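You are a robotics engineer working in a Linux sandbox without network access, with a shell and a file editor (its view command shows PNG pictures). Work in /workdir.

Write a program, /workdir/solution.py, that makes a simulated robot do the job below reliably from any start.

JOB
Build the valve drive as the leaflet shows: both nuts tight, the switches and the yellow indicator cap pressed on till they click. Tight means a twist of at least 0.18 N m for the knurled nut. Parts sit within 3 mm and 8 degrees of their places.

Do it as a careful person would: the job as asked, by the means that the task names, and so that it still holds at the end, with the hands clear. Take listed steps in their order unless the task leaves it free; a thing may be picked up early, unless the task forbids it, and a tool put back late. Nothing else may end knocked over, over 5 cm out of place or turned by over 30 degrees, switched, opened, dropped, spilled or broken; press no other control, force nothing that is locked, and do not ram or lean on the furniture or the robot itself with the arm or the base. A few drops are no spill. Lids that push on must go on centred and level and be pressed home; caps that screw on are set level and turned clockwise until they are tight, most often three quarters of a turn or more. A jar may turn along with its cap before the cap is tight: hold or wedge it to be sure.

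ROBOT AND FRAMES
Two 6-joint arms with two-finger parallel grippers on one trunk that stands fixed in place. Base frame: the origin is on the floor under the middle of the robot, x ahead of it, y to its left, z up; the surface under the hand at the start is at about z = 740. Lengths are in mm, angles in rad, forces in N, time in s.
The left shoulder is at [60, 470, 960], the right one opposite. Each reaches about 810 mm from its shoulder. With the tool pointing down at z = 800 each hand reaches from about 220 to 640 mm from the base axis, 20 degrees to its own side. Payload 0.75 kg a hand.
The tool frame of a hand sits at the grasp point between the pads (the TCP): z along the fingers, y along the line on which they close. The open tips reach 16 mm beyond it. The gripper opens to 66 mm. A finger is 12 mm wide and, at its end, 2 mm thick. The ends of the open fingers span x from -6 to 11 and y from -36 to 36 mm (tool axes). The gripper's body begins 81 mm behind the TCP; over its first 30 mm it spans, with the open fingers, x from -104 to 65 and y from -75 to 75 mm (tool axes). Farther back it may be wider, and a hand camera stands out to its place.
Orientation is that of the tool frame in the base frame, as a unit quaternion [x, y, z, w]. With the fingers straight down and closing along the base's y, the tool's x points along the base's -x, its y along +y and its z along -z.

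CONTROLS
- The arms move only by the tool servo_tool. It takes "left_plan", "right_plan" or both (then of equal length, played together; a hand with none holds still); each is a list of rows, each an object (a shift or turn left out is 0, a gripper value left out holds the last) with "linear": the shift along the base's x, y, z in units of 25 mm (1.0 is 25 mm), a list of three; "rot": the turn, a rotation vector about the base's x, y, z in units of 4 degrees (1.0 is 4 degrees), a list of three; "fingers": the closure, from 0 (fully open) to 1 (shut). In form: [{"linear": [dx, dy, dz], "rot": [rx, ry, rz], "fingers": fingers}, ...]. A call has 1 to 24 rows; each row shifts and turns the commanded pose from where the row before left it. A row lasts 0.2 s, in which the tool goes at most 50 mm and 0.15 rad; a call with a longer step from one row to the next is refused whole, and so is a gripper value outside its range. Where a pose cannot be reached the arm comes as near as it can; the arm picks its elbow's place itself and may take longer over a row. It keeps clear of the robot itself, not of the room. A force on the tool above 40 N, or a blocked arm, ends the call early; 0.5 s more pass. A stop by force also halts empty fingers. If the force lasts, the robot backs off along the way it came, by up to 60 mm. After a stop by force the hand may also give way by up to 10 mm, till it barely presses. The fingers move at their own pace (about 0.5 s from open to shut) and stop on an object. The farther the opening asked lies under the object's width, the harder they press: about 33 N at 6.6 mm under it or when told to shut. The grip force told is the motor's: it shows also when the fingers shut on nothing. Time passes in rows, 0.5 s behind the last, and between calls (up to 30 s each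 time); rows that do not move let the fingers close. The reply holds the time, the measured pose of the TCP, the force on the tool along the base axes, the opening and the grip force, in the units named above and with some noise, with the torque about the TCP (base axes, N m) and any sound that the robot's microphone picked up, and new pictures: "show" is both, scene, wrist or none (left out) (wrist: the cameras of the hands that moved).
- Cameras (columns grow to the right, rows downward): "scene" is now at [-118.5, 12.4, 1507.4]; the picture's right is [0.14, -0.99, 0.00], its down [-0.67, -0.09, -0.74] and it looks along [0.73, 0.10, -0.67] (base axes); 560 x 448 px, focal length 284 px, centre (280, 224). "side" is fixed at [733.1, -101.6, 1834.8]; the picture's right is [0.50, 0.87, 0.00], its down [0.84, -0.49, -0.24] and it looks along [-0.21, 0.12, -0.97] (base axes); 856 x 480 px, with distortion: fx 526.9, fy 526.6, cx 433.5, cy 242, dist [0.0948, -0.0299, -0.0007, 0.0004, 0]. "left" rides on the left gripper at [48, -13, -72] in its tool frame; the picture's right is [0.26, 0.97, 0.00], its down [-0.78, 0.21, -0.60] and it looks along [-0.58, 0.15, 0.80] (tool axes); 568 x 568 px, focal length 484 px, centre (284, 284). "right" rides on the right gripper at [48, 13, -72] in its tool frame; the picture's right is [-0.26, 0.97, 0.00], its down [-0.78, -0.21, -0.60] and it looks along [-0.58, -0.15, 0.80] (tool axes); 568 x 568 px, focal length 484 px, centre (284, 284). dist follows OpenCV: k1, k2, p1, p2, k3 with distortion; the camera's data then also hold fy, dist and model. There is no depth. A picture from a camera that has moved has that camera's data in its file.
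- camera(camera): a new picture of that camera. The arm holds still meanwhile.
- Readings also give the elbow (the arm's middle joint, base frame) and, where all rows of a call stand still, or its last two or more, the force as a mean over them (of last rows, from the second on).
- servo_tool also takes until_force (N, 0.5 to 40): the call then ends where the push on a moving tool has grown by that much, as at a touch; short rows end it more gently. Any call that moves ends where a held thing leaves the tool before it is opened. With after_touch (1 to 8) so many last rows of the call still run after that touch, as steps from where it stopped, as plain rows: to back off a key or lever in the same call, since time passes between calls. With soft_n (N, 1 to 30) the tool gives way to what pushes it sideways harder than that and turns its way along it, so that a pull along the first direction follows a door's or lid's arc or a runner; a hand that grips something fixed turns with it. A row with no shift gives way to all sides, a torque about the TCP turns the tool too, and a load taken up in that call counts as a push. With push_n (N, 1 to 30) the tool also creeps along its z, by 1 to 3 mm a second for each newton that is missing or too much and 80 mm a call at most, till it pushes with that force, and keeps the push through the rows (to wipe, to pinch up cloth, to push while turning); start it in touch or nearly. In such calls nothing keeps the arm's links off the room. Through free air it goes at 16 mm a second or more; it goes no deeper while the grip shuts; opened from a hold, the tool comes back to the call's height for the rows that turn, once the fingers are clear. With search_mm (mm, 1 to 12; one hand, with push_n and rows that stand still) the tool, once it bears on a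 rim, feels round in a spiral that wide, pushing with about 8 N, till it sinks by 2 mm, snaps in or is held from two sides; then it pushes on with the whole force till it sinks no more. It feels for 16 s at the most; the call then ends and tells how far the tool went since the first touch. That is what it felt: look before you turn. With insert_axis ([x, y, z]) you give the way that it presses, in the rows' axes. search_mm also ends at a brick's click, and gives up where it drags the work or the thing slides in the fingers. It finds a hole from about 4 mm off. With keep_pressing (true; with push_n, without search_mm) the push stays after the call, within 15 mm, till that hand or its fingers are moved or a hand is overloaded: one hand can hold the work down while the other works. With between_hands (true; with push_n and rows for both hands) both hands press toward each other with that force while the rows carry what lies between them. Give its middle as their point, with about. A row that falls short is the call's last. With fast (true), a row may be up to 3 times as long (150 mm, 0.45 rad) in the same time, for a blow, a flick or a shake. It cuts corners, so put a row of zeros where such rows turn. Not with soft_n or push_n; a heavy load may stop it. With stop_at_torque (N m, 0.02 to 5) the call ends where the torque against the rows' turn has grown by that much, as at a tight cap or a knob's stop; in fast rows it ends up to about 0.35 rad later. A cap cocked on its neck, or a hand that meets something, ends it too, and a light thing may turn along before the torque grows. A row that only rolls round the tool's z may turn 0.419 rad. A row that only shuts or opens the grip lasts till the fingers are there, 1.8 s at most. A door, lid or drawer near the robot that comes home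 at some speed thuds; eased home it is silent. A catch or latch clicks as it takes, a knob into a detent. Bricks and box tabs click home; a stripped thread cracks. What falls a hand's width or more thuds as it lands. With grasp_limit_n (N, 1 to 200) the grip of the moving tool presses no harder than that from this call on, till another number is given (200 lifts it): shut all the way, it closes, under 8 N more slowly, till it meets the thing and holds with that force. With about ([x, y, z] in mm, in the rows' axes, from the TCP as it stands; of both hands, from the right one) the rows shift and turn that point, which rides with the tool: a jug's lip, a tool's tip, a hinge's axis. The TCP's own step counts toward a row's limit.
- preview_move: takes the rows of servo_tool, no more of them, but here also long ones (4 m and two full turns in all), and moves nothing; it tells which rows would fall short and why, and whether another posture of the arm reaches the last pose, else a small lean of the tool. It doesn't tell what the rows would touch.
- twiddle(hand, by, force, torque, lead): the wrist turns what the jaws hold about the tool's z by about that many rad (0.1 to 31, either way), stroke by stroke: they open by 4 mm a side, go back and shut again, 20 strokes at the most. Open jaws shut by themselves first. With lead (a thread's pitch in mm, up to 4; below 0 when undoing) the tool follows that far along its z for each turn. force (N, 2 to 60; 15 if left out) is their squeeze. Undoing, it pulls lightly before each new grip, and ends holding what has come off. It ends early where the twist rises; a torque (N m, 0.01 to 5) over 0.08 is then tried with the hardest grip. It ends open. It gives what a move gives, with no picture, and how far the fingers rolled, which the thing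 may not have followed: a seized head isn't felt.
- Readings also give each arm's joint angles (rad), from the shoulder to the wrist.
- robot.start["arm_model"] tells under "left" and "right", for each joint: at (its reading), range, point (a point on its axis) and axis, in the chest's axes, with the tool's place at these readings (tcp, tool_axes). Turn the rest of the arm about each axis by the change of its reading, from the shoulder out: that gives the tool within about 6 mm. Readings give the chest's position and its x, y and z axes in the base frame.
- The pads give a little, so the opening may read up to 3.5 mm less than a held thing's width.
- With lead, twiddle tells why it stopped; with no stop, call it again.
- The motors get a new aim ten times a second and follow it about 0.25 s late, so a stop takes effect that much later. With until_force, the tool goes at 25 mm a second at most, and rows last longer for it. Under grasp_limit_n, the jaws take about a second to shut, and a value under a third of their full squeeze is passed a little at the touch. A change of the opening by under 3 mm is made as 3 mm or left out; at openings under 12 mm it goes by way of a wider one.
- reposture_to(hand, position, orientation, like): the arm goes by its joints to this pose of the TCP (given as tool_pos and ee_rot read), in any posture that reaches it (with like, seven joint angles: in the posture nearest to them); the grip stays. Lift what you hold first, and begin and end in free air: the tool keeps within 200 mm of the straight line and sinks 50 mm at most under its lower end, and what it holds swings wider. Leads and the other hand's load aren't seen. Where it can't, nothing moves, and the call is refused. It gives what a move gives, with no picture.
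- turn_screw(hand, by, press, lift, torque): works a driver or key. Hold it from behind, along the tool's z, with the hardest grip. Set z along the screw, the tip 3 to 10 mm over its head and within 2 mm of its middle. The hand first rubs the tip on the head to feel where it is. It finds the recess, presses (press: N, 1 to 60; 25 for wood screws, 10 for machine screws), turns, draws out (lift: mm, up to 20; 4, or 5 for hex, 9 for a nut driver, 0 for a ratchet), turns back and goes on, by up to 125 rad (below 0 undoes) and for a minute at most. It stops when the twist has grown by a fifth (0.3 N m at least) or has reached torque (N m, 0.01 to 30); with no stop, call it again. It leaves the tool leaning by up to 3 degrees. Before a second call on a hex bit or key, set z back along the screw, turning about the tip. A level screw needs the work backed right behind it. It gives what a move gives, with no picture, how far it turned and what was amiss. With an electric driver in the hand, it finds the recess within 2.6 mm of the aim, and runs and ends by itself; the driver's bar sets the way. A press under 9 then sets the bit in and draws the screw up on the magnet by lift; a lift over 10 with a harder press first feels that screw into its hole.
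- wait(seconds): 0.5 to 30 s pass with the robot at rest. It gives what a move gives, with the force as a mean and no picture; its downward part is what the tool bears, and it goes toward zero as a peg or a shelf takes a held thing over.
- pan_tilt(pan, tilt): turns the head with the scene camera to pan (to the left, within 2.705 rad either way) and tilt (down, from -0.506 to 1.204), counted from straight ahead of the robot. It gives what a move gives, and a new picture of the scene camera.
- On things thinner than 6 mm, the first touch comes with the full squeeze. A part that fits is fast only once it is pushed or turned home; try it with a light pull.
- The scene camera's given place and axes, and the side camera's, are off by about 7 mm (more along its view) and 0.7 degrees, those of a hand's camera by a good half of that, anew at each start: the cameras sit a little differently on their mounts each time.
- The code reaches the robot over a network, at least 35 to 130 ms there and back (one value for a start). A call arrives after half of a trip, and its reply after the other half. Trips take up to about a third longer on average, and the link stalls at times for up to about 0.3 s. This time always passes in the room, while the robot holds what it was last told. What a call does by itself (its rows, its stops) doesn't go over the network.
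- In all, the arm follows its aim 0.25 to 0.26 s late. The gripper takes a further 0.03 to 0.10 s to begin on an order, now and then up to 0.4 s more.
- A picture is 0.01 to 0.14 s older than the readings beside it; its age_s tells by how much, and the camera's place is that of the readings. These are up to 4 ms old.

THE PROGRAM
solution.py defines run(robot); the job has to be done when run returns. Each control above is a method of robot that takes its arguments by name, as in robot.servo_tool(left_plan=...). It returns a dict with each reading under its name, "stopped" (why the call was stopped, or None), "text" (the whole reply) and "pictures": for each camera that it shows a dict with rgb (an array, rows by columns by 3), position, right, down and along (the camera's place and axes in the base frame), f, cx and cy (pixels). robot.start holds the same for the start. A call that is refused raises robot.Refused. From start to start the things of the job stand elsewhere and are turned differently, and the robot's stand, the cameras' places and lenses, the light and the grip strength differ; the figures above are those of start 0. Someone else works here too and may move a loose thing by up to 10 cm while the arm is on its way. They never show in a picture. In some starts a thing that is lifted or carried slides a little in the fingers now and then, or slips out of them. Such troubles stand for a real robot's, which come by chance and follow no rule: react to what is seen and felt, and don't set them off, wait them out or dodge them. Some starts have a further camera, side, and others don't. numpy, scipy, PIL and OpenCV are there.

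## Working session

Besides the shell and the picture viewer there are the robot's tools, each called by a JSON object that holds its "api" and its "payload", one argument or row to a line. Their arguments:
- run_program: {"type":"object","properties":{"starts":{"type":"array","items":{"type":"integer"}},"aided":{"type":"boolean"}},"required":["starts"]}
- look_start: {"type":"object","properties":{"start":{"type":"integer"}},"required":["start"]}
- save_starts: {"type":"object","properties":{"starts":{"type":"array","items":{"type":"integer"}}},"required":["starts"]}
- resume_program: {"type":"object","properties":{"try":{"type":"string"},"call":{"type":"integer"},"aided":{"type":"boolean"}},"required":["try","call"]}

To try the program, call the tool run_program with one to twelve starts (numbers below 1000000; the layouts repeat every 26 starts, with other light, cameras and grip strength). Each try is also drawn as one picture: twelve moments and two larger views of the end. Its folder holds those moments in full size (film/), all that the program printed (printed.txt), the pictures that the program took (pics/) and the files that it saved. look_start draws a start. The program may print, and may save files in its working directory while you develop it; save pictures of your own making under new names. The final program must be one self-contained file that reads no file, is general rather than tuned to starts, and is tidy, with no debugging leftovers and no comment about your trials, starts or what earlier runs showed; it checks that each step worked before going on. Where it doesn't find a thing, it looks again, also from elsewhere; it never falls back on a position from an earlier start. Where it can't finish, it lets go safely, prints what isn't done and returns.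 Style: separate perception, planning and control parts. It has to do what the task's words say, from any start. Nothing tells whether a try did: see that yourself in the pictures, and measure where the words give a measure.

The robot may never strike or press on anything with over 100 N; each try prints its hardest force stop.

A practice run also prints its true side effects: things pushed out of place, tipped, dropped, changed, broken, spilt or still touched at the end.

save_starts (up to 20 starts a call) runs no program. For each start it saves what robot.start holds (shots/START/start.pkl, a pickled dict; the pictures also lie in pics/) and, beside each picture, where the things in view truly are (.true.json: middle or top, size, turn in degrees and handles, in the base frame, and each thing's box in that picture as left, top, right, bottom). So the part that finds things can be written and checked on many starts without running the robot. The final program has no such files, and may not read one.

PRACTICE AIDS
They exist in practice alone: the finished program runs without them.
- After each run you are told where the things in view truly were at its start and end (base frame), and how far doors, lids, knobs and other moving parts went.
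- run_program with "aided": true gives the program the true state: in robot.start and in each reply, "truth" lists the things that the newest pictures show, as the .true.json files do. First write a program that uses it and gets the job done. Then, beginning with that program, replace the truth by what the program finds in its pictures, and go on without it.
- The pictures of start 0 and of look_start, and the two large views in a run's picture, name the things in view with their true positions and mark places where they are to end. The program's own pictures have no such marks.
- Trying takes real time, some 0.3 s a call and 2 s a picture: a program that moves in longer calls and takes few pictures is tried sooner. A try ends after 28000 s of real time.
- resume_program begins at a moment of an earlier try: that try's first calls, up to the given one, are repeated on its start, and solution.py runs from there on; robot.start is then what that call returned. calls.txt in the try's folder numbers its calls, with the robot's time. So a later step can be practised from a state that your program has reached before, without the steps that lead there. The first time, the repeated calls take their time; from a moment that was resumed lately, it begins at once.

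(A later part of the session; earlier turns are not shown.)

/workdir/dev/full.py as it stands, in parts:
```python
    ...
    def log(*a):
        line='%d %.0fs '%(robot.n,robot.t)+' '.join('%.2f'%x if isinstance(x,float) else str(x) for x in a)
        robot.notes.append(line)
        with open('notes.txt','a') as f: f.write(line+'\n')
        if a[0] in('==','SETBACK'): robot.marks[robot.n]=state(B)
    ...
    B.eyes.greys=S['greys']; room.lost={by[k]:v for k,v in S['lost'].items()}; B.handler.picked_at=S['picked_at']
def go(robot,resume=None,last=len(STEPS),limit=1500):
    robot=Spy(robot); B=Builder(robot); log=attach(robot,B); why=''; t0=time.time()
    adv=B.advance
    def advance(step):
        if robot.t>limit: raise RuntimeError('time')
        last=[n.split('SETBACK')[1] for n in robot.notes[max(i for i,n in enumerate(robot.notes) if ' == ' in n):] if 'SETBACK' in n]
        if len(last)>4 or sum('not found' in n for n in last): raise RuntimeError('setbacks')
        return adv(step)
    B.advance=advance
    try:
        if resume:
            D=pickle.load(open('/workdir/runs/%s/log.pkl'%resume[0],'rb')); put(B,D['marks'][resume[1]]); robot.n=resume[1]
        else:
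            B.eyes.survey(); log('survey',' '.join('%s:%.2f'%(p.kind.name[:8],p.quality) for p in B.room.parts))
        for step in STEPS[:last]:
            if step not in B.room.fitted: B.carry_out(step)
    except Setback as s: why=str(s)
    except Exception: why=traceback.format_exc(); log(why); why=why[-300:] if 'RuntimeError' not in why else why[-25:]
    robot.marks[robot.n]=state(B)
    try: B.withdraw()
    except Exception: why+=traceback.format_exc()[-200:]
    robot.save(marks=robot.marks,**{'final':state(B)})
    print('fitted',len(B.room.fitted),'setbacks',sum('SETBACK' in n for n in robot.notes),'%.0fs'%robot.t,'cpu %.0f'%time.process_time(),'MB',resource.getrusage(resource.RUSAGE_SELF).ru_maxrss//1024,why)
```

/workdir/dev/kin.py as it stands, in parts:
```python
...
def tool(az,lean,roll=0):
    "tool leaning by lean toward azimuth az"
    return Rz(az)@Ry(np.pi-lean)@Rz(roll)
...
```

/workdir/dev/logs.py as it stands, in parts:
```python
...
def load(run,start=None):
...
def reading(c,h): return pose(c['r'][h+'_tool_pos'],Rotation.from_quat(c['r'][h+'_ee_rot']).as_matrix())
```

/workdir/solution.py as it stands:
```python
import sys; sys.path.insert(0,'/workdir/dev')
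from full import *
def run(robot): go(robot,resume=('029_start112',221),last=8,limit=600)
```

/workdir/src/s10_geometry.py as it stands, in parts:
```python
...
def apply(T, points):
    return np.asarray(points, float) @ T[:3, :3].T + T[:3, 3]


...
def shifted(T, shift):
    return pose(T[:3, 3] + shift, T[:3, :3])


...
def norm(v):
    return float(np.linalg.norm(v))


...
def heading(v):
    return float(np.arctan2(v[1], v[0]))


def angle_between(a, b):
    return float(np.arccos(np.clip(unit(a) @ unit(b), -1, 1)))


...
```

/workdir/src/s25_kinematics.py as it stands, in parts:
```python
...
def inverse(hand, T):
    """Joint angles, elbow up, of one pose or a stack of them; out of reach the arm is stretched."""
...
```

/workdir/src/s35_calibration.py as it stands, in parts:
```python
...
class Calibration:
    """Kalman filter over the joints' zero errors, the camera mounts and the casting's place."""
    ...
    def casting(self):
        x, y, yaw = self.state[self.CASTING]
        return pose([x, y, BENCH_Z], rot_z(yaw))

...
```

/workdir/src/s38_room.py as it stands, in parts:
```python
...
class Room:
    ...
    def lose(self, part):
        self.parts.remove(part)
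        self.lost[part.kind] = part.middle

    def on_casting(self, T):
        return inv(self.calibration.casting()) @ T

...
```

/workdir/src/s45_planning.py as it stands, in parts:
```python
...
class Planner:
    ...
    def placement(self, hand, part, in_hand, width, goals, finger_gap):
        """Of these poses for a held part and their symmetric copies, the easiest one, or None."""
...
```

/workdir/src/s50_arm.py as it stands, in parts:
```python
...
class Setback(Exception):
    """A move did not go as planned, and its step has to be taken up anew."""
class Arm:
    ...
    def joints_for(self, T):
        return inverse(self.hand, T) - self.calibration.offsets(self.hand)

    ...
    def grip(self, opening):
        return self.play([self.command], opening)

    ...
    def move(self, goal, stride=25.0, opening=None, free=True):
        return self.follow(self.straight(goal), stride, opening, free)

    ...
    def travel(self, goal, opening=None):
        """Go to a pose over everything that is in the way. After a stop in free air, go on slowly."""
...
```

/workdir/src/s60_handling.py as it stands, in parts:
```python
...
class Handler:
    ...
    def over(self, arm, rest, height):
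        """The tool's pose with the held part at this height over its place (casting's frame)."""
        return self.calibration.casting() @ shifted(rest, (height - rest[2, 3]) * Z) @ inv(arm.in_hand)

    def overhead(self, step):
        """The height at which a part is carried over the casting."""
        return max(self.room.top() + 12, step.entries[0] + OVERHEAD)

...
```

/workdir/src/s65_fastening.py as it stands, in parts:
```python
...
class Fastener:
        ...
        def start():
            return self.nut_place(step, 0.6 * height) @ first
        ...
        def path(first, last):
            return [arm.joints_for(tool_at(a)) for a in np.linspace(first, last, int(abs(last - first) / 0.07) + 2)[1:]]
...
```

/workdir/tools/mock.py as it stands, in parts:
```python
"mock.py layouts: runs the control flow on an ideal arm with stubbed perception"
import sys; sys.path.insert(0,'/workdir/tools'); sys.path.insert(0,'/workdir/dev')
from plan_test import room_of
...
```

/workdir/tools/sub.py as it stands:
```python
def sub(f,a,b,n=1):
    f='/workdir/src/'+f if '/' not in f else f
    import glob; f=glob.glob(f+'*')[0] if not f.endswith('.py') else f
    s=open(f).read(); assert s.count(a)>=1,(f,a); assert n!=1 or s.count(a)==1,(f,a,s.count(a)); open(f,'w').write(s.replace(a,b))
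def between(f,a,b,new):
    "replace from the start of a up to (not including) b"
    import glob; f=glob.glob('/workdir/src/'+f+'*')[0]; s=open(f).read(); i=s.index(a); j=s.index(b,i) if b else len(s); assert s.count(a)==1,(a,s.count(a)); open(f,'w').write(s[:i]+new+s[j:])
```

View /workdir/runs/030_start112/film.png

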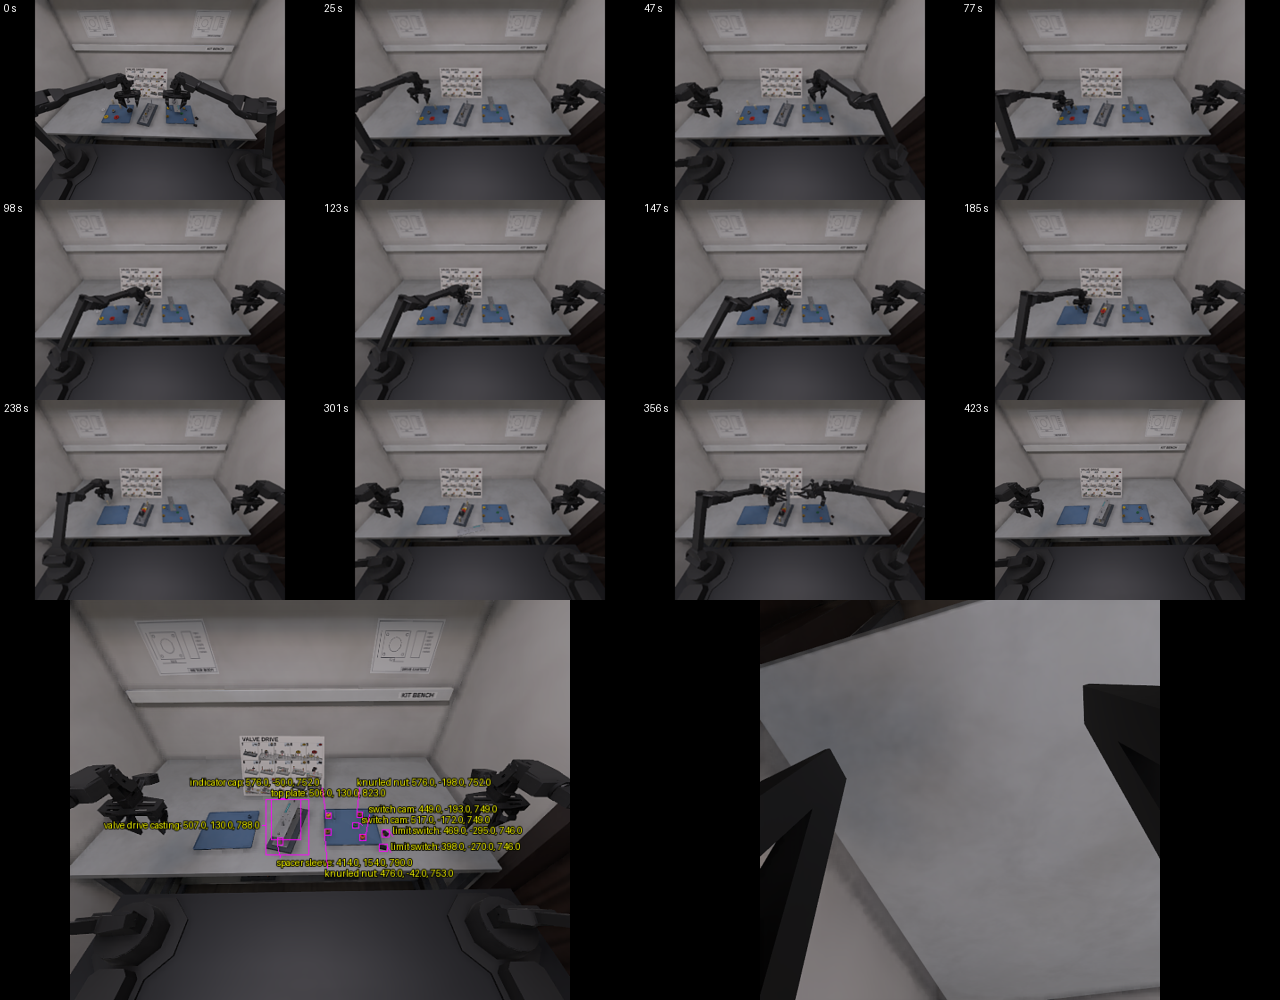

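```bash
cd /workdir
cat dev/rig.py; cat dev/logs.py; cat src/s65_fastening.py
```

```text
import sys,pickle,time,glob,os,importlib,traceback; sys.path.insert(0,__import__('os').environ.get('SRC','/workdir/src')); sys.path.insert(0,'/workdir/dev')
_last=sorted(os.path.basename(f)[:-3] for f in glob.glob('/workdir/src/s*.py'))[-1]
exec('from %s import *'%_last)
np.set_printoptions(precision=1,suppress=True,linewidth=200)
class Spy:
    "robot wrapper: keeps the newest truth, and a log of calls"
    def __init__(s,robot):
        s.r=robot; s.start=robot.start; s.Refused=robot.Refused; s.truth={}; s.last=None; s.n=0; s.t=0; s.now=None; s.note(robot.start)
        s.calls=[]; s.shots=[]; s.notes=[]; s.tag=''; s.arms={}
    def note(s,r):
        s.t=r.get('time_s',s.t)
        if r.get('truth'):
            s.now=r['truth']
            for t in r['truth']:
                k=t['name']; L=s.truth.setdefault(k,[])
                two=k in('spacer sleeve','switch cam','knurled nut','limit switch')
                d=[np.linalg.norm(np.subtract(t['centre'],o['centre'])) for o in L]
                if d and (not two or min(d)<5 or len(L)==2): L[int(np.argmin(d))]=t
                else: L.append(t)
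    def __getattr__(s,k):
        f=getattr(s.r,k)
        def g(**kw):
            r=f(**kw); s.n+=1; s.note(r); s.last=r
            fr=sys._getframe(1); st=[]
            while fr and len(st)<9: st.append(fr.f_code.co_name); fr=fr.f_back
            s.calls.append(dict(n=s.n,name=k,stack=st,tag=s.tag,kw=kw,r={a:b for a,b in r.items() if a not in('pictures',)},
                cmd={h:a.command.copy() for h,a in s.arms.items()},sag={h:a.bias.copy() for h,a in s.arms.items()},
                state=next(iter(s.arms.values())).calibration.state.copy() if s.arms else None))
            return r
        return g
    def watch(s,arms):
        s.arms=arms
        for a in arms.values():
            def pic(a=a,f=a.picture):
                p=f(); sh={k:v for k,v in s.last['pictures'][a.hand].items() if k!='rgb'}
                fr=sys._getframe(1); st=[]
                while fr and len(st)<7: st.append(fr.f_code.co_name); fr=fr.f_back
                room=a.room
                s.shots.append(dict(h=a.hand,tag=s.tag,stack=st,n=s.n,shot=sh,joints=a.joints,opening=a.opening,truth=s.last.get('truth'),cal=copy.deepcopy(a.calibration),
                    held=a.held.kind.name if a.held else None,in_hand=a.in_hand,parts=[(q.kind.name,q.pose) for q in room.parts],fitted=[STEPS.index(f) for f in room.fitted],
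                    trays={k:t.pose for k,t in room.trays.items()},leaflet=room.leaflet.pose if room.leaflet else None))
                return p
            a.picture=pic
    def save(s,**more):
        pickle.dump(dict(calls=s.calls,shots=s.shots,truth=s.truth,notes=s.notes,**more),open('log.pkl','wb'))
def tpose(t): return pose(t['centre'][:2]+[t['foot_top_z'][0]],rot_z(t['yaw']*DEG))
import sys,glob,json; sys.path.insert(0,'/workdir/dev')
from rig import *
from viz import *
BYNAME={k.name:k for k in KINDS}
NAMES={'drive motor':MOTOR,'small gear':GEARS[0],'medium gear':GEARS[1],'large gear':GEARS[2],'output wheel':WHEEL,'top plate':TOP_PLATE,'spacer sleeve':SLEEVE,'knurled nut':NUT,'limit switch':SWITCH,'indicator cap':CAP,'switch cam':CAMS[0]}
def load(run,start=None):
    d=glob.glob('/workdir/runs/%03d_start%s'%(run,'*' if start is None else start))
    if start is None: return [load(run,int(x.split('start')[1])) for x in sorted(d) if os.path.exists(x+'/log.pkl')]
    d=d[0]; D=pickle.load(open(d+'/log.pkl','rb')); D['dir']=d; D['start']=start
    for h in HANDS:
        fs=sorted((f for f in glob.glob(d+'/pics/*_%s.png'%h) if not os.path.basename(f).startswith('000')),key=lambda f:int(os.path.basename(f).split('_')[0]))
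        L=[sh for sh in D['shots'] if sh['h']==h]
        for sh,f in zip(L[::-1],fs[::-1]): sh['file']=f; sh['start']=start; sh['D']=D
    return D
def pic_of(sh,cal=None):
    p=Picture(dict(sh['shot'],rgb=cv2.imread(sh['file'])[...,::-1])); cal=cal or sh['cal']; m=cal.mount(sh['h'])
    p.camera=cal.tool(sh['h'],sh['joints'])@m; p.blockers.append((finger_solids(sh['opening']),inv(m),.6)); p.hand=sh['h']; p.joints=sh['joints']
    return p
def reading(c,h): return pose(c['r'][h+'_tool_pos'],Rotation.from_quat(c['r'][h+'_ee_rot']).as_matrix())
from s60_handling import *  # LINK

# =====================================================================================
# Control: screwing the nuts tight and pressing parts home
# =====================================================================================

TIGHT = 0.2              # N m beyond the wrist's friction, where the job asks for 0.18
SEATED = 0.7             # a nut that is seen this little over its seat may be down on it
NEARLY_DOWN = 2.2        # and one that is seen this high may be down too, if it goes no lower
ROLL_FORCE = 2.5         # of a pad on the side of a nut
LAST_STROKE = 45 * DEG   # enough to tighten a nut that has been rolled down


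class Fastener:
    def __init__(self, eyes):
        self.eyes, self.planner = eyes, eyes.planner
        self.room, self.calibration = eyes.room, eyes.calibration

    def push_home(self, arm, point, forces):
        """Press a point of the tool straight down, harder and harder, till a click is heard."""
        at = arm.tool
        for force in forces:
            if arm.clicked:
                break
            arm.push(-force * Z, point, at, 6 if force < 36 else 30)
            log("push", force, gap(arm.tool, at) * [1, 1, 1, 57, 57, 57], arm.force, arm.clicked, (arm.stopped or "")[:60])  # LINK
        arm.push(-1 * Z, point, stride=15)
        self.calibration.loosen(1.0)
        return arm.clicked

    def press_held(self, arm):
        arm.held.fast = self.push_home(arm, arm.in_hand[:3, 3], (14, 21, 27, 32))

    def press(self, step, part):
        """Press a part home with the fingertips on its top."""
        plan = self.planner.pressing(part)
        if plan is None:
            raise Setback("the %s cannot be reached from above" % part.kind.name)
        hand, touch, point = plan
        arm, place = self.eyes.use(hand), self.room.on_casting(part.pose)
        arm.travel(*self.planner.lookout(hand, part.pose @ touch, 40))
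        self.eyes.seen_on_casting(self.eyes.snap(arm), part, place)
        tool = part.pose @ touch
        arm.move(shifted(tool, 8 * Z), 12, PRESSED[part.kind][1])
        arm.settle(shifted(tool, 6 * Z), point, side=1.0, height=2.5)
        arm.clicked = False
        arm.move(shifted(tool, -2 * Z), 4, free=False)
        part.fast = self.push_home(arm, point, (18, 26, 32, 44, 58))
        arm.move(backed_off(tool), 14, free=False)
        arm.grip(FULL_OPENING)
        if not part.fast:
            self.planner.shunned.append((hand, tool))
            raise Setback("the %s did not click" % part.kind.name)

    def nut_place(self, step, height, angle=0.0):
        """The pose of a nut that stood this high over its seat, after a clockwise turn."""
        sunk = max(height - THREAD_PITCH * angle / (2 * np.pi), 0)
        return self.calibration.casting() @ step.seat @ pose(sunk * Z, rot_z(-angle))

    def gauge(self, arm, step, nut, height):
        """How high a nut stands over its seat, and whether it is seen where it was expected."""
        seen = self.eyes.seen_on_casting(self.eyes.snap(arm), nut, shifted(step.seat, height * Z))
        place = self.room.on_casting(nut.pose)
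        if seen and step.holds(place):
            height = float(np.clip(place[2, 3], step.seat[2, 3], step.rest[2, 3]) - step.seat[2, 3])
            nut.threaded |= place[2, 3] < step.rest[2, 3] - 2
        nut.pose = self.nut_place(step, height)
        return height, seen and step.holds(place) and norm(place[:2, 3] - step.seat[:2, 3]) < 1.8

    def look_at(self, arm, step, nut, height, grasp, opening):
        """Gauge a nut from behind a grasp. If it is not where it was expected, the casting may have been pushed."""
        for looked_again in (False, True):
            self.eyes.use(arm.hand)
            arm.travel(*self.planner.lookout(arm.hand, self.nut_place(step, height) @ grasp, opening))
            height, as_expected = self.gauge(arm, step, nut, height)
            if as_expected or looked_again:
                break
            if nut.threaded:
                self.eyes.relocate_casting(arm.hand)
            elif not self.eyes.check_on_casting(nut, step):
                raise Setback("the nut is not on its post")
        return height

    def tighten(self, step, nut):
        """Screw a nut down till it is tight. Where the wrist has little room, it is rolled most of the way."""
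        height = max(self.room.on_casting(nut.pose)[2, 3] - step.seat[2, 3], 0)
        stroke = self.planner.stroke(nut, self.nut_place(step, 0))
        if stroke is None:
            raise Setback("the nut cannot be turned")
        rolling = self.planner.rolling(nut, self.nut_place(step, 0)) if stroke[2] < np.pi else None
        log("stroke", stroke[0], stroke[2] / DEG, angle_between(stroke[1][:3, 2], -Z) / DEG, rolling and angle_between(rolling[1][:3, 2], -Z) / DEG)  # LINK
        if rolling and height > SEATED:
            height = self.roll_down(step, nut, height, *rolling)
        if rolling and height < 2 * SEATED:
            stroke = self.planner.stroke(nut, self.nut_place(step, 0), LAST_STROKE) or stroke
        self.screw(step, nut, height, *stroke)

    def surround(self, arm, tool, opening):
        """From the lookout, take the opened fingers round a nut."""
        arm.move(backed_off(tool, 25), opening=opening)
        if arm.move(tool, 12):
            arm.settle(tool, side=1.3, height=1.5, turn=2 * DEG)
        if arm.stopped or apply(arm.tool, TIP)[2] > apply(tool, TIP)[2] + 5:
            arm.move(backed_off(tool), 14, free=False)
            self.planner.shunned.append((arm.hand, tool))
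            raise Setback("the fingers did not get round the nut")

    def roll(self, arm, start, way, force):
        """One pad draws the nut along on the way out, the other on the way back; False if they have slid off it."""
        across = np.cross(Z, unit(way))
        cycle = [(share, -1) for share in (0, 0, 0.25, 0.5, 0.75, 1)] + [(share, 1) for share in (1, 1, 0.75, 0.5, 0.25, 0)]
        tools = [shifted(start, share * way + side * ((ROLL_OPENING - 25.2) / 2 + 0.07 * share * norm(way)) * across)
                 for share, side in cycle]
        done = arm.rub(tools, [side * force * across for _, side in cycle])
        off = apply(arm.tool, TIP) - apply(tools[-1], TIP)
        return done and abs(off @ across) < 5 and off[2] < 7

    def roll_down(self, step, nut, height, hand, first, way):
        """Spin a nut down between open fingers, till it is seen to go no lower."""
        def start():
            return self.nut_place(step, 0.6 * height) @ first
        arm, force, before = self.eyes.use(hand), ROLL_FORCE, np.inf
        for _ in range(16):
            height = self.look_at(arm, step, nut, height, first, ROLL_OPENING + 10)
            log("roll", height, force, norm(way))  # LINK
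            gain = THREAD_PITCH * norm(way) / 90
            stalled = before - height < 1.5 * gain
            if max(before, height) < SEATED or (stalled and height < NEARLY_DOWN):
                break
            force, before = min(force + stalled, 4.5) if height > NEARLY_DOWN else ROLL_FORCE, height
            self.surround(arm, start(), ROLL_OPENING + 10)
            arm.grip(ROLL_OPENING)
            for cycle in range(int(np.clip(height / gain + 3, 4, 10))):
                if not self.roll(arm, start(), self.nut_place(step, 0)[:3, :3] @ way, force):
                    log("slid off", cycle, arm.stopped or "")  # LINK
                    way, force = way * max(0.88, ROLL_STROKES[-1] / norm(way)), ROLL_FORCE
                    before = before if cycle > 1 or height < SEATED else np.inf
                    break
                height = max(height - gain, 0)
            arm.move(arm.tool, 8, ROLL_OPENING + 10, free=False)
            arm.move(backed_off(arm.tool), 14, free=False)
            arm.synced = False
            self.calibration.loosen(1.0)
        return height

    def screw(self, step, nut, height, hand, grasp, span, opening):
        """Turn a nut clockwise stroke by stroke, till it is down and stops the wrist time after time."""
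        def tool_at(angle):
            return self.nut_place(step, height, angle) @ grasp

        def path(first, last):
            return [arm.joints_for(tool_at(a)) for a in np.linspace(first, last, int(abs(last - first) / 0.07) + 2)[1:]]
        arm = self.eyes.use(hand)
        upright = angle_between(grasp[:3, 2], -Z) < 14 * DEG
        stops, total, overturned, around = 0, 0.0, 0.0, False
        enough = 2 if span > 25 * DEG else 4
        while not nut.fast:
            if stops > enough + 3 or total > 9 * 2 * np.pi:
                self.planner.shunned.append((hand, tool_at(0)))
                raise Setback("the nut does not come down tight")
            if around:
                height = self.gauge(arm, step, nut, height)[0]
                arm.settle(tool_at(0), side=1.3, height=1.5, turn=2 * DEG)
            else:
                height = self.look_at(arm, step, nut, height, grasp, opening)
                self.surround(arm, tool_at(0), opening)
            arm.grip(0)
            if abs(arm.opening - NUT_WIDTH) > 3.5:
                arm.grip(opening)
                raise Setback("the fingers did not close on the nut")
            angle = span
            if not arm.follow(path(0, span), 25, free=False, stop_at_torque=TIGHT):
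                short = heading(arm.tool[:3, 1]) - heading(tool_at(span)[:3, 1])
                angle = span - np.clip((short + 0.2) % (2 * np.pi) - 0.2, 0, span)
            resisted = "torque" in (arm.stopped or "")
            log("turned", angle / DEG, height, arm.torque @ arm.tool[:3, 2] / arm.tool[2, 2], arm.force, gap(arm.tool, tool_at(angle)) * [1, 1, 1, 57, 57, 57], (arm.stopped or "")[:70])  # LINK
            if resisted:
                # The hand swings back at a stop, so it ends with a plain turn forward.
                last = min(angle + 15 * DEG, span + 4 * DEG * upright)
                arm.follow(path(angle, last), 25, free=False, rest=1)
                log("snug", arm.torque @ arm.tool[:3, 2] / arm.tool[2, 2], arm.opening)  # LINK
                angle = last
            arm.grip(opening)
            self.calibration.loosen(0.5 if upright else 1.0)
            stops, total = (stops + 1) * resisted, total + max(angle, 0.5)
            overturned += max(angle, 0.6) * (height < SEATED)
            height = max(height - THREAD_PITCH * angle / (2 * np.pi), 0)
            # Fingers too weak to stop the wrist slip on the seated nut, and then it is as tight as they can make it.
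            nut.fast = (stops >= enough and height < SEATED * (2 + stops - enough)) or overturned > 3.3 * np.pi
            around = upright and not nut.fast
            if around:
                arm.sync()
                arm.follow(path(angle, 0), swing=0.35 if span > np.pi else ROW_TURN)
            else:
                arm.move(backed_off(arm.tool), 14)
        nut.pose, nut.threaded = self.nut_place(step, 0), True
```

```bash
cd /workdir; python3 - <<'E'
import sys; sys.path.insert(0,'/workdir/dev')
from logs import *
for r in (25,26,27,29):
    for D in load(r):
        step=''; picks=0
        for l in D['notes']:
            w=l.split()
            if len(w)<3: continue
            if w[2]=='==': step=' '.join(w[3:])
            if w[2]=='closed': picks+=1
            if 'slipped out' in l:
                n=int(w[0]); c=next(c for c in D['calls'] if c['n']==n); h='left' if 'left_plan' in c['kw'] or c['kw'].get('hand')=='left' else 'right'
                cal=D['final']['cal']; C=Calibration(); C.__dict__.update(cal)
                at=inv(C.casting())@C.tool(h,inverse(h,reading(c,h)))
                print(r,D['start'],D['start']%26,step,'pick',picks,[s for s in c['stack'] if s not in('play','follow','move','g')][:2],at[:3,3].round(),(c['r']['stopped'] or '')[:40])
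E
```

```text
26 63 11 nut pick 12 ['travel', 'bring_over'] [-90.  -0. 132.] stopped in row 3 (left hand): the held t
27 85 7 top plate pick 13 ['travel', 'set_down'] [ 77. -29. 213.] stopped in row 7 (right hand): the held 
29 106 2 top plate pick 9 ['pick', 'bring'] [-256. -235.   47.] stopped in row 5 (right hand): the held 
29 112 8 top plate pick 9 ['travel', 'bring_over'] [ -3.  -2. 149.] stopped in row 12 (left hand): the held 
29 118 14 top plate pick 11 ['travel', 'bring_over'] [ -7. 297. 169.] stopped in row 4 (left hand): the held t
```

```bash
cd /workdir; python3 - <<'E'
import sys; sys.path.insert(0,'/workdir/dev')
from logs import *
for r in (26,27,29):
    for D in load(r):
        sh=D['shots']; out=[]; slips=[int(l.split()[0]) for l in D['notes'] if 'plate slipped' in l]
        cl=[int(l.split()[0]) for l in D['notes'] if ' closed ' in l and ' 52 ' in l]
        for i,n in enumerate(cl):
            nxt=cl[i+1] if i+1<len(cl) else 1e9
            s=[s for s in sh if n<s['n']<nxt and s['held']=='top plate']
            slip=any(n<k<nxt for k in slips)
            if s:
                g=inv(s[-1 if slip else min(1,len(s)-1)]['in_hand']); lo=apply(g,TIP+np.array([-5*X,5*X]))[:,2]
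                out.append('%s x%.0f z%.1f..%.1f l%.0f'%('SLIP' if slip else '',apply(g,TIP)[0],lo.min(),lo.max(),angle_between(g[:3,2],-Z)/DEG))
            else: out.append('SLIP ?' if slip else '?')
        print(r,D['start'],' |'.join(out))
E
```

```text
26 27  x-2 z-3.4..3.0 l40
26 32  x1 z1.3..4.7 l20 | x-4 z0.7..6.6 l36
26 39  x1 z-1.7..2.4 l24 | x-1 z-2.8..-0.6 l12
26 48  x2 z-2.6..0.1 l16
26 49  x-0 z1.3..1.4 l1 | x-0 z1.0..1.0 l0
26 56  x-1 z1.0..3.1 l12 | x4 z1.3..6.6 l32 | x2 z0.8..6.1 l32
26 57  x3 z2.6..8.4 l36 | x1 z1.8..3.9 l12
26 60  x2 z-0.5..5.3 l35 | x-1 z1.8..2.5 l4
26 63  x1 z-2.7..3.2 l36
26 69  x1 z-3.0..-2.9 l0 | x-9 z-2.8..3.6 l40
26 70 
26 77  x-8 z-0.2..6.7 l44 | x3 z-3.1..2.2 l32
27 102  x-27 z-2.0..-2.0 l0
27 80 
27 81  x-1 z-1.8..-0.4 l8 | x1 z-3.4..-2.0 l8
27 85 SLIP x-23 z-9.8..-3.4 l42
27 87  x-24 z-3.5..1.1 l28 | x0 z-2.0..-2.0 l0
27 90  x-9 z-0.2..6.7 l44 | x-0 z0.7..0.8 l1
27 93  x10 z-2.6..2.2 l29
27 94  x0 z-1.3..-1.3 l0 | x-4 z-1.6..4.3 l36 | x0 z-2.4..-1.7 l4
27 96  x-8 z-3.0..3.5 l41
27 97  x26 z-2.4..-2.4 l0 | x2 z-1.9..2.1 l24
27 98  x-1 z-2.4..0.4 l16
27 99  x12 z0.4..1.8 l8 | x-2 z0.8..0.9 l0
29 106  x-27 z-3.0..-2.3 l4 |SLIP ? | x-9 z-2.9..2.4 l32 | x-24 z-2.2..2.6 l29
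29 108  x-2 z0.7..3.5 l16 | x2 z0.9..6.2 l32
29 110  x-11 z2.2..2.2 l0 | x-3 z0.9..6.8 l36
29 111  x-23 z-7.7..-2.6 l34 | x-2 z-2.9..1.2 l24
29 112  x3 z0.8..6.5 l35 |SLIP x1 z1.0..1.7 l4
29 115  x-0 z-2.8..-2.2 l4 | x4 z-2.9..2.9 l36
29 117  x2 z-2.0..1.3 l20 | x-4 z-1.8..0.2 l12
29 118  x23 z1.6..9.4 l52 | x-3 z0.3..5.6 l32 | x-1 z1.0..4.3 l19 |SLIP x1 z-2.9..0.5 l20 | x2 z-3.3..0.1 l20
29 122  x0 z-3.5..-1.4 l12 | x-8 z-2.2..4.3 l40
29 123  x26 z-2.8..-2.1 l4 | x3 z-2.3..1.7 l24
29 126  x1 z-0.6..2.1 l16
29 129 
```

```bash
cd /workdir; python3 - <<'E'
import sys; sys.path.insert(0,'/workdir/tools')
from sub import *
sub('/workdir/dev/full.py','def go(robot,resume=None,last=len(STEPS),limit=1500):','def go(robot,resume=None,last=len(STEPS),limit=1500,patience=6,tweak=None):')
sub('/workdir/dev/full.py','if len(last)>4 or','if len(last)>patience or')
sub('/workdir/dev/full.py','    adv=B.advance\n','    adv=B.advance\n    if tweak: tweak(robot,B,log)\n')
E
cat > dev/exp_plate.py <<'E'
"practice: let the plate go on its way to the casting, and see the recovery"
import sys; sys.path.insert(0,'/workdir/dev')
from full import *
def dropper(times):
    def tweak(robot,B,log):
        H=B.handler; orig=H.bring_over; left=[times]; rng=np.random.default_rng(int(abs(robot.start['left_tool_pos'][0])*1000))
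        def bring_over(arm,step):
            if step.kind is TOP_PLATE and left[0]:
                goal=H.placement(arm,[H.calibration.casting()@step.rest],RELEASE_GAP)
                if goal is not None:
                    left[0]-=1; T=H.over(arm,H.room.on_casting(goal),H.overhead(step)+rng.uniform(0,25))
                    a,b=arm.joints,arm.joints_for(T); way=norm(T[:3,3]-arm.tool[:3,3]); short=rng.choice([0,0,25,50,80])
                    q=b+(a-b)*min(short/way,.8); S=H.calibration.tool(arm.hand,q); S[2,3]=T[2,3]
                    arm.travel(S); part=arm.held; at=H.room.on_casting(part.pose)
                    arm.held=None; H.room.lose(part); log('let go',short,at[:3,3],heading(at[:3,0])/DEG)
                    arm.move(shifted(T,6*Z),rng.choice([6,14]),58); arm.grip(0)
                    raise Setback('the top plate was let go')
            return orig(arm,step)
        H.bring_over=bring_over
    return tweak
def run(robot): go(robot,last=8,limit=800,patience=8,tweak=dropper(2))
E
cp dev/exp_plate.py solution.py; sed -n 1,80p tools/mock.py
```

```text
"mock.py layouts: runs the control flow on an ideal arm with stubbed perception"
import sys; sys.path.insert(0,'/workdir/tools'); sys.path.insert(0,'/workdir/dev')
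from plan_test import room_of
from rig import *
class Mock:
    class Refused(Exception): pass
    def __init__(s):
        s.cmd={h:pose([330,-170*SIDE[h],1030],tool_axes(0)) for h in HANDS}; s.open={h:66. for h in HANDS}; s.t=0; s.B=None; s.start=s.reply(); s.turns={}
    def reply(s,stopped=None,heard=None):
        r=dict(stopped=stopped,text='',heard=heard,time_s=s.t)
        for h in HANDS:
            q=inverse(h,s.cmd[h]); p=q
            for _ in range(3): p=q-lag_of(p)[0]
            T=forward(h,p); r.update({h+'_tool_pos':T[:3,3],h+'_ee_rot':Rotation.from_matrix(T[:3,:3]).as_quat(),h+'_gripper_width':s.open[h],h+'_force':[0,0,0],h+'_wrist_torque':[0,0,0]})
        return r
    def servo_tool(s,stop_at_torque=None,fast=False,**plans):
        (k,rows),=plans.items(); h=k[:-5]; s.t+=.2*len(rows)+.6; stopped=None
        for r in rows:
            st=np.r_[np.array(r['linear'])*25,np.array(r['rot'])*4*DEG]
            if norm(st[:3])>50*(1+2*fast) or norm(st[3:])>.15*(1+2*fast): raise s.Refused('long row')
            s.cmd[h]=nudged(s.cmd[h],st)
            if 'fingers' in r:
                s.open[h]=66*(1-r['fingers']); f=sys._getframe()
                while f and r['fingers']==1:
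                    if f.f_code.co_name=='pick': s.open[h]=f.f_locals['width']-1
                    if f.f_code.co_name=='screw': s.open[h]=24.5
                    f=f.f_back
        if stop_at_torque:
            f=sys._getframe()
            while f.f_code.co_name!='screw': f=f.f_back
            if f.f_locals['height']<=0: stopped='the torque grew'
        return s.reply(stopped,'snap' if any(x.function=='push_home' for x in __import__('inspect').stack(0)) else None)
    def reposture_to(s,hand,position,orientation,like): s.t+=1; s.cmd[hand]=pose(position,Rotation.from_quat(orientation).as_matrix()); return s.reply()
import s25_kinematics as K, s50_arm
_lag=K.lag_of
def lag_of(q): return _lag(q)[0],np.full(6,1e-4)
s50_arm.lag_of=lag_of
for n in map(int,sys.argv[1:] or range(26)):
    r=Mock(); B=Builder(r); room=room_of(n); B.room.__dict__.update({k:v for k,v in room.__dict__.items() if k!='calibration'}); B.room.calibration.set_casting(room.calibration.casting())
    notes=[]
    for m in list(sys.modules.values()):
        if getattr(m,'__name__','')[:1]=='s' and m.__name__[1:3].isdigit(): m.log=lambda *a: notes.append(a)
    E=B.eyes; E.survey=lambda:[E.park(a) for a in B.arms.values()]; E.snap=lambda arm:None; E.inspect=lambda a,p:True; E.check_hold=lambda a,p:True; E.learn_casting=lambda p,*a:True; gone=[]
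    E.snap=lambda arm:1; B.room.lose=lambda p,f=B.room.lose:(gone.append(p),f(p))
    def find(k):
        B.room.lost.pop(k,None)
        if gone: B.room.parts.append(gone.pop())
    E.find=find
    def seen(pic,part,exp): part.pose=B.room.calibration.casting()@exp; return True
    B.fastener.roll=lambda *a,f=B.fastener.roll:(f(*a),True)[1]
    E.seen_on_casting=seen; B.handler.height=lambda arm,f=B.handler.height:f(arm)
    t0=time.process_time(); print(n,end=' '); B.build()
    print('   %.0fs cpu %.0f'%(r.t,time.process_time()-t0),'moves',sum(a[0]=='transfer' for a in notes),[tuple(round(x) if isinstance(x,float) else x for x in a[1:]) for a in notes if a[0]=='stroke'],sorted({a[1] for a in notes if a[0]=='SETBACK'}),[(a[1],round(a[2]),a[3].round()[:2].tolist()) for a in notes if a[0]=='drag'],[round(a[3]) for a in notes if a[0]=='roll'][:1],flush=True)
```

```bash
cd /workdir; sed -i "s/co_name=='pick'/co_name=='close_on'/" tools/mock.py; (python3 tools/mock.py 1 25 11 3 > /tmp/m1.txt 2>&1 & python3 tools/mock.py 5 9 20 23 > /tmp/m2.txt 2>&1; wait); cut -c1-330 /tmp/m1.txt /tmp/m2.txt
```

```text
1 The valve drive is built.
   737s cpu 13 moves 15 [('left', 106, 36, 52), ('left', 300, 16, None)] [] [] [19]
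25 The valve drive is built.
   894s cpu 19 moves 21 [('left', 300, 16, None), ('left', 300, 0, None)] [] [('right', 32, [-34.0, -21.0]), ('right', 20, [-34.0, -21.0])] []
11 The valve drive is built.
   845s cpu 27 moves 20 [('left', 300, 16, None), ('left', 148, 20, 48)] ['the top plate cannot be put on as it is held'] [] [19]
3 The valve drive is built.
   791s cpu 19 moves 19 [('left', 300, 16, None), ('right', 94, 36, 48)] [] [] [19]
5 The valve drive is built.
   819s cpu 19 moves 18 [('left', 294, 16, None), ('left', 36, 36, 44)] [] [] [16]
9 The valve drive is built.
   835s cpu 16 moves 19 [('left', 300, 16, None), ('left', 163, 16, 48)] [] [] [19]
20 The valve drive is built.
   658s cpu 9 moves 15 [('right', 106, 36, 48), ('right', 300, 0, None)] [] [] [19]
23 The valve drive is built.
   809s cpu 19 moves 18 [('left', 300, 16, None), ('left', 145, 24, 52)] [] [] [16]
```

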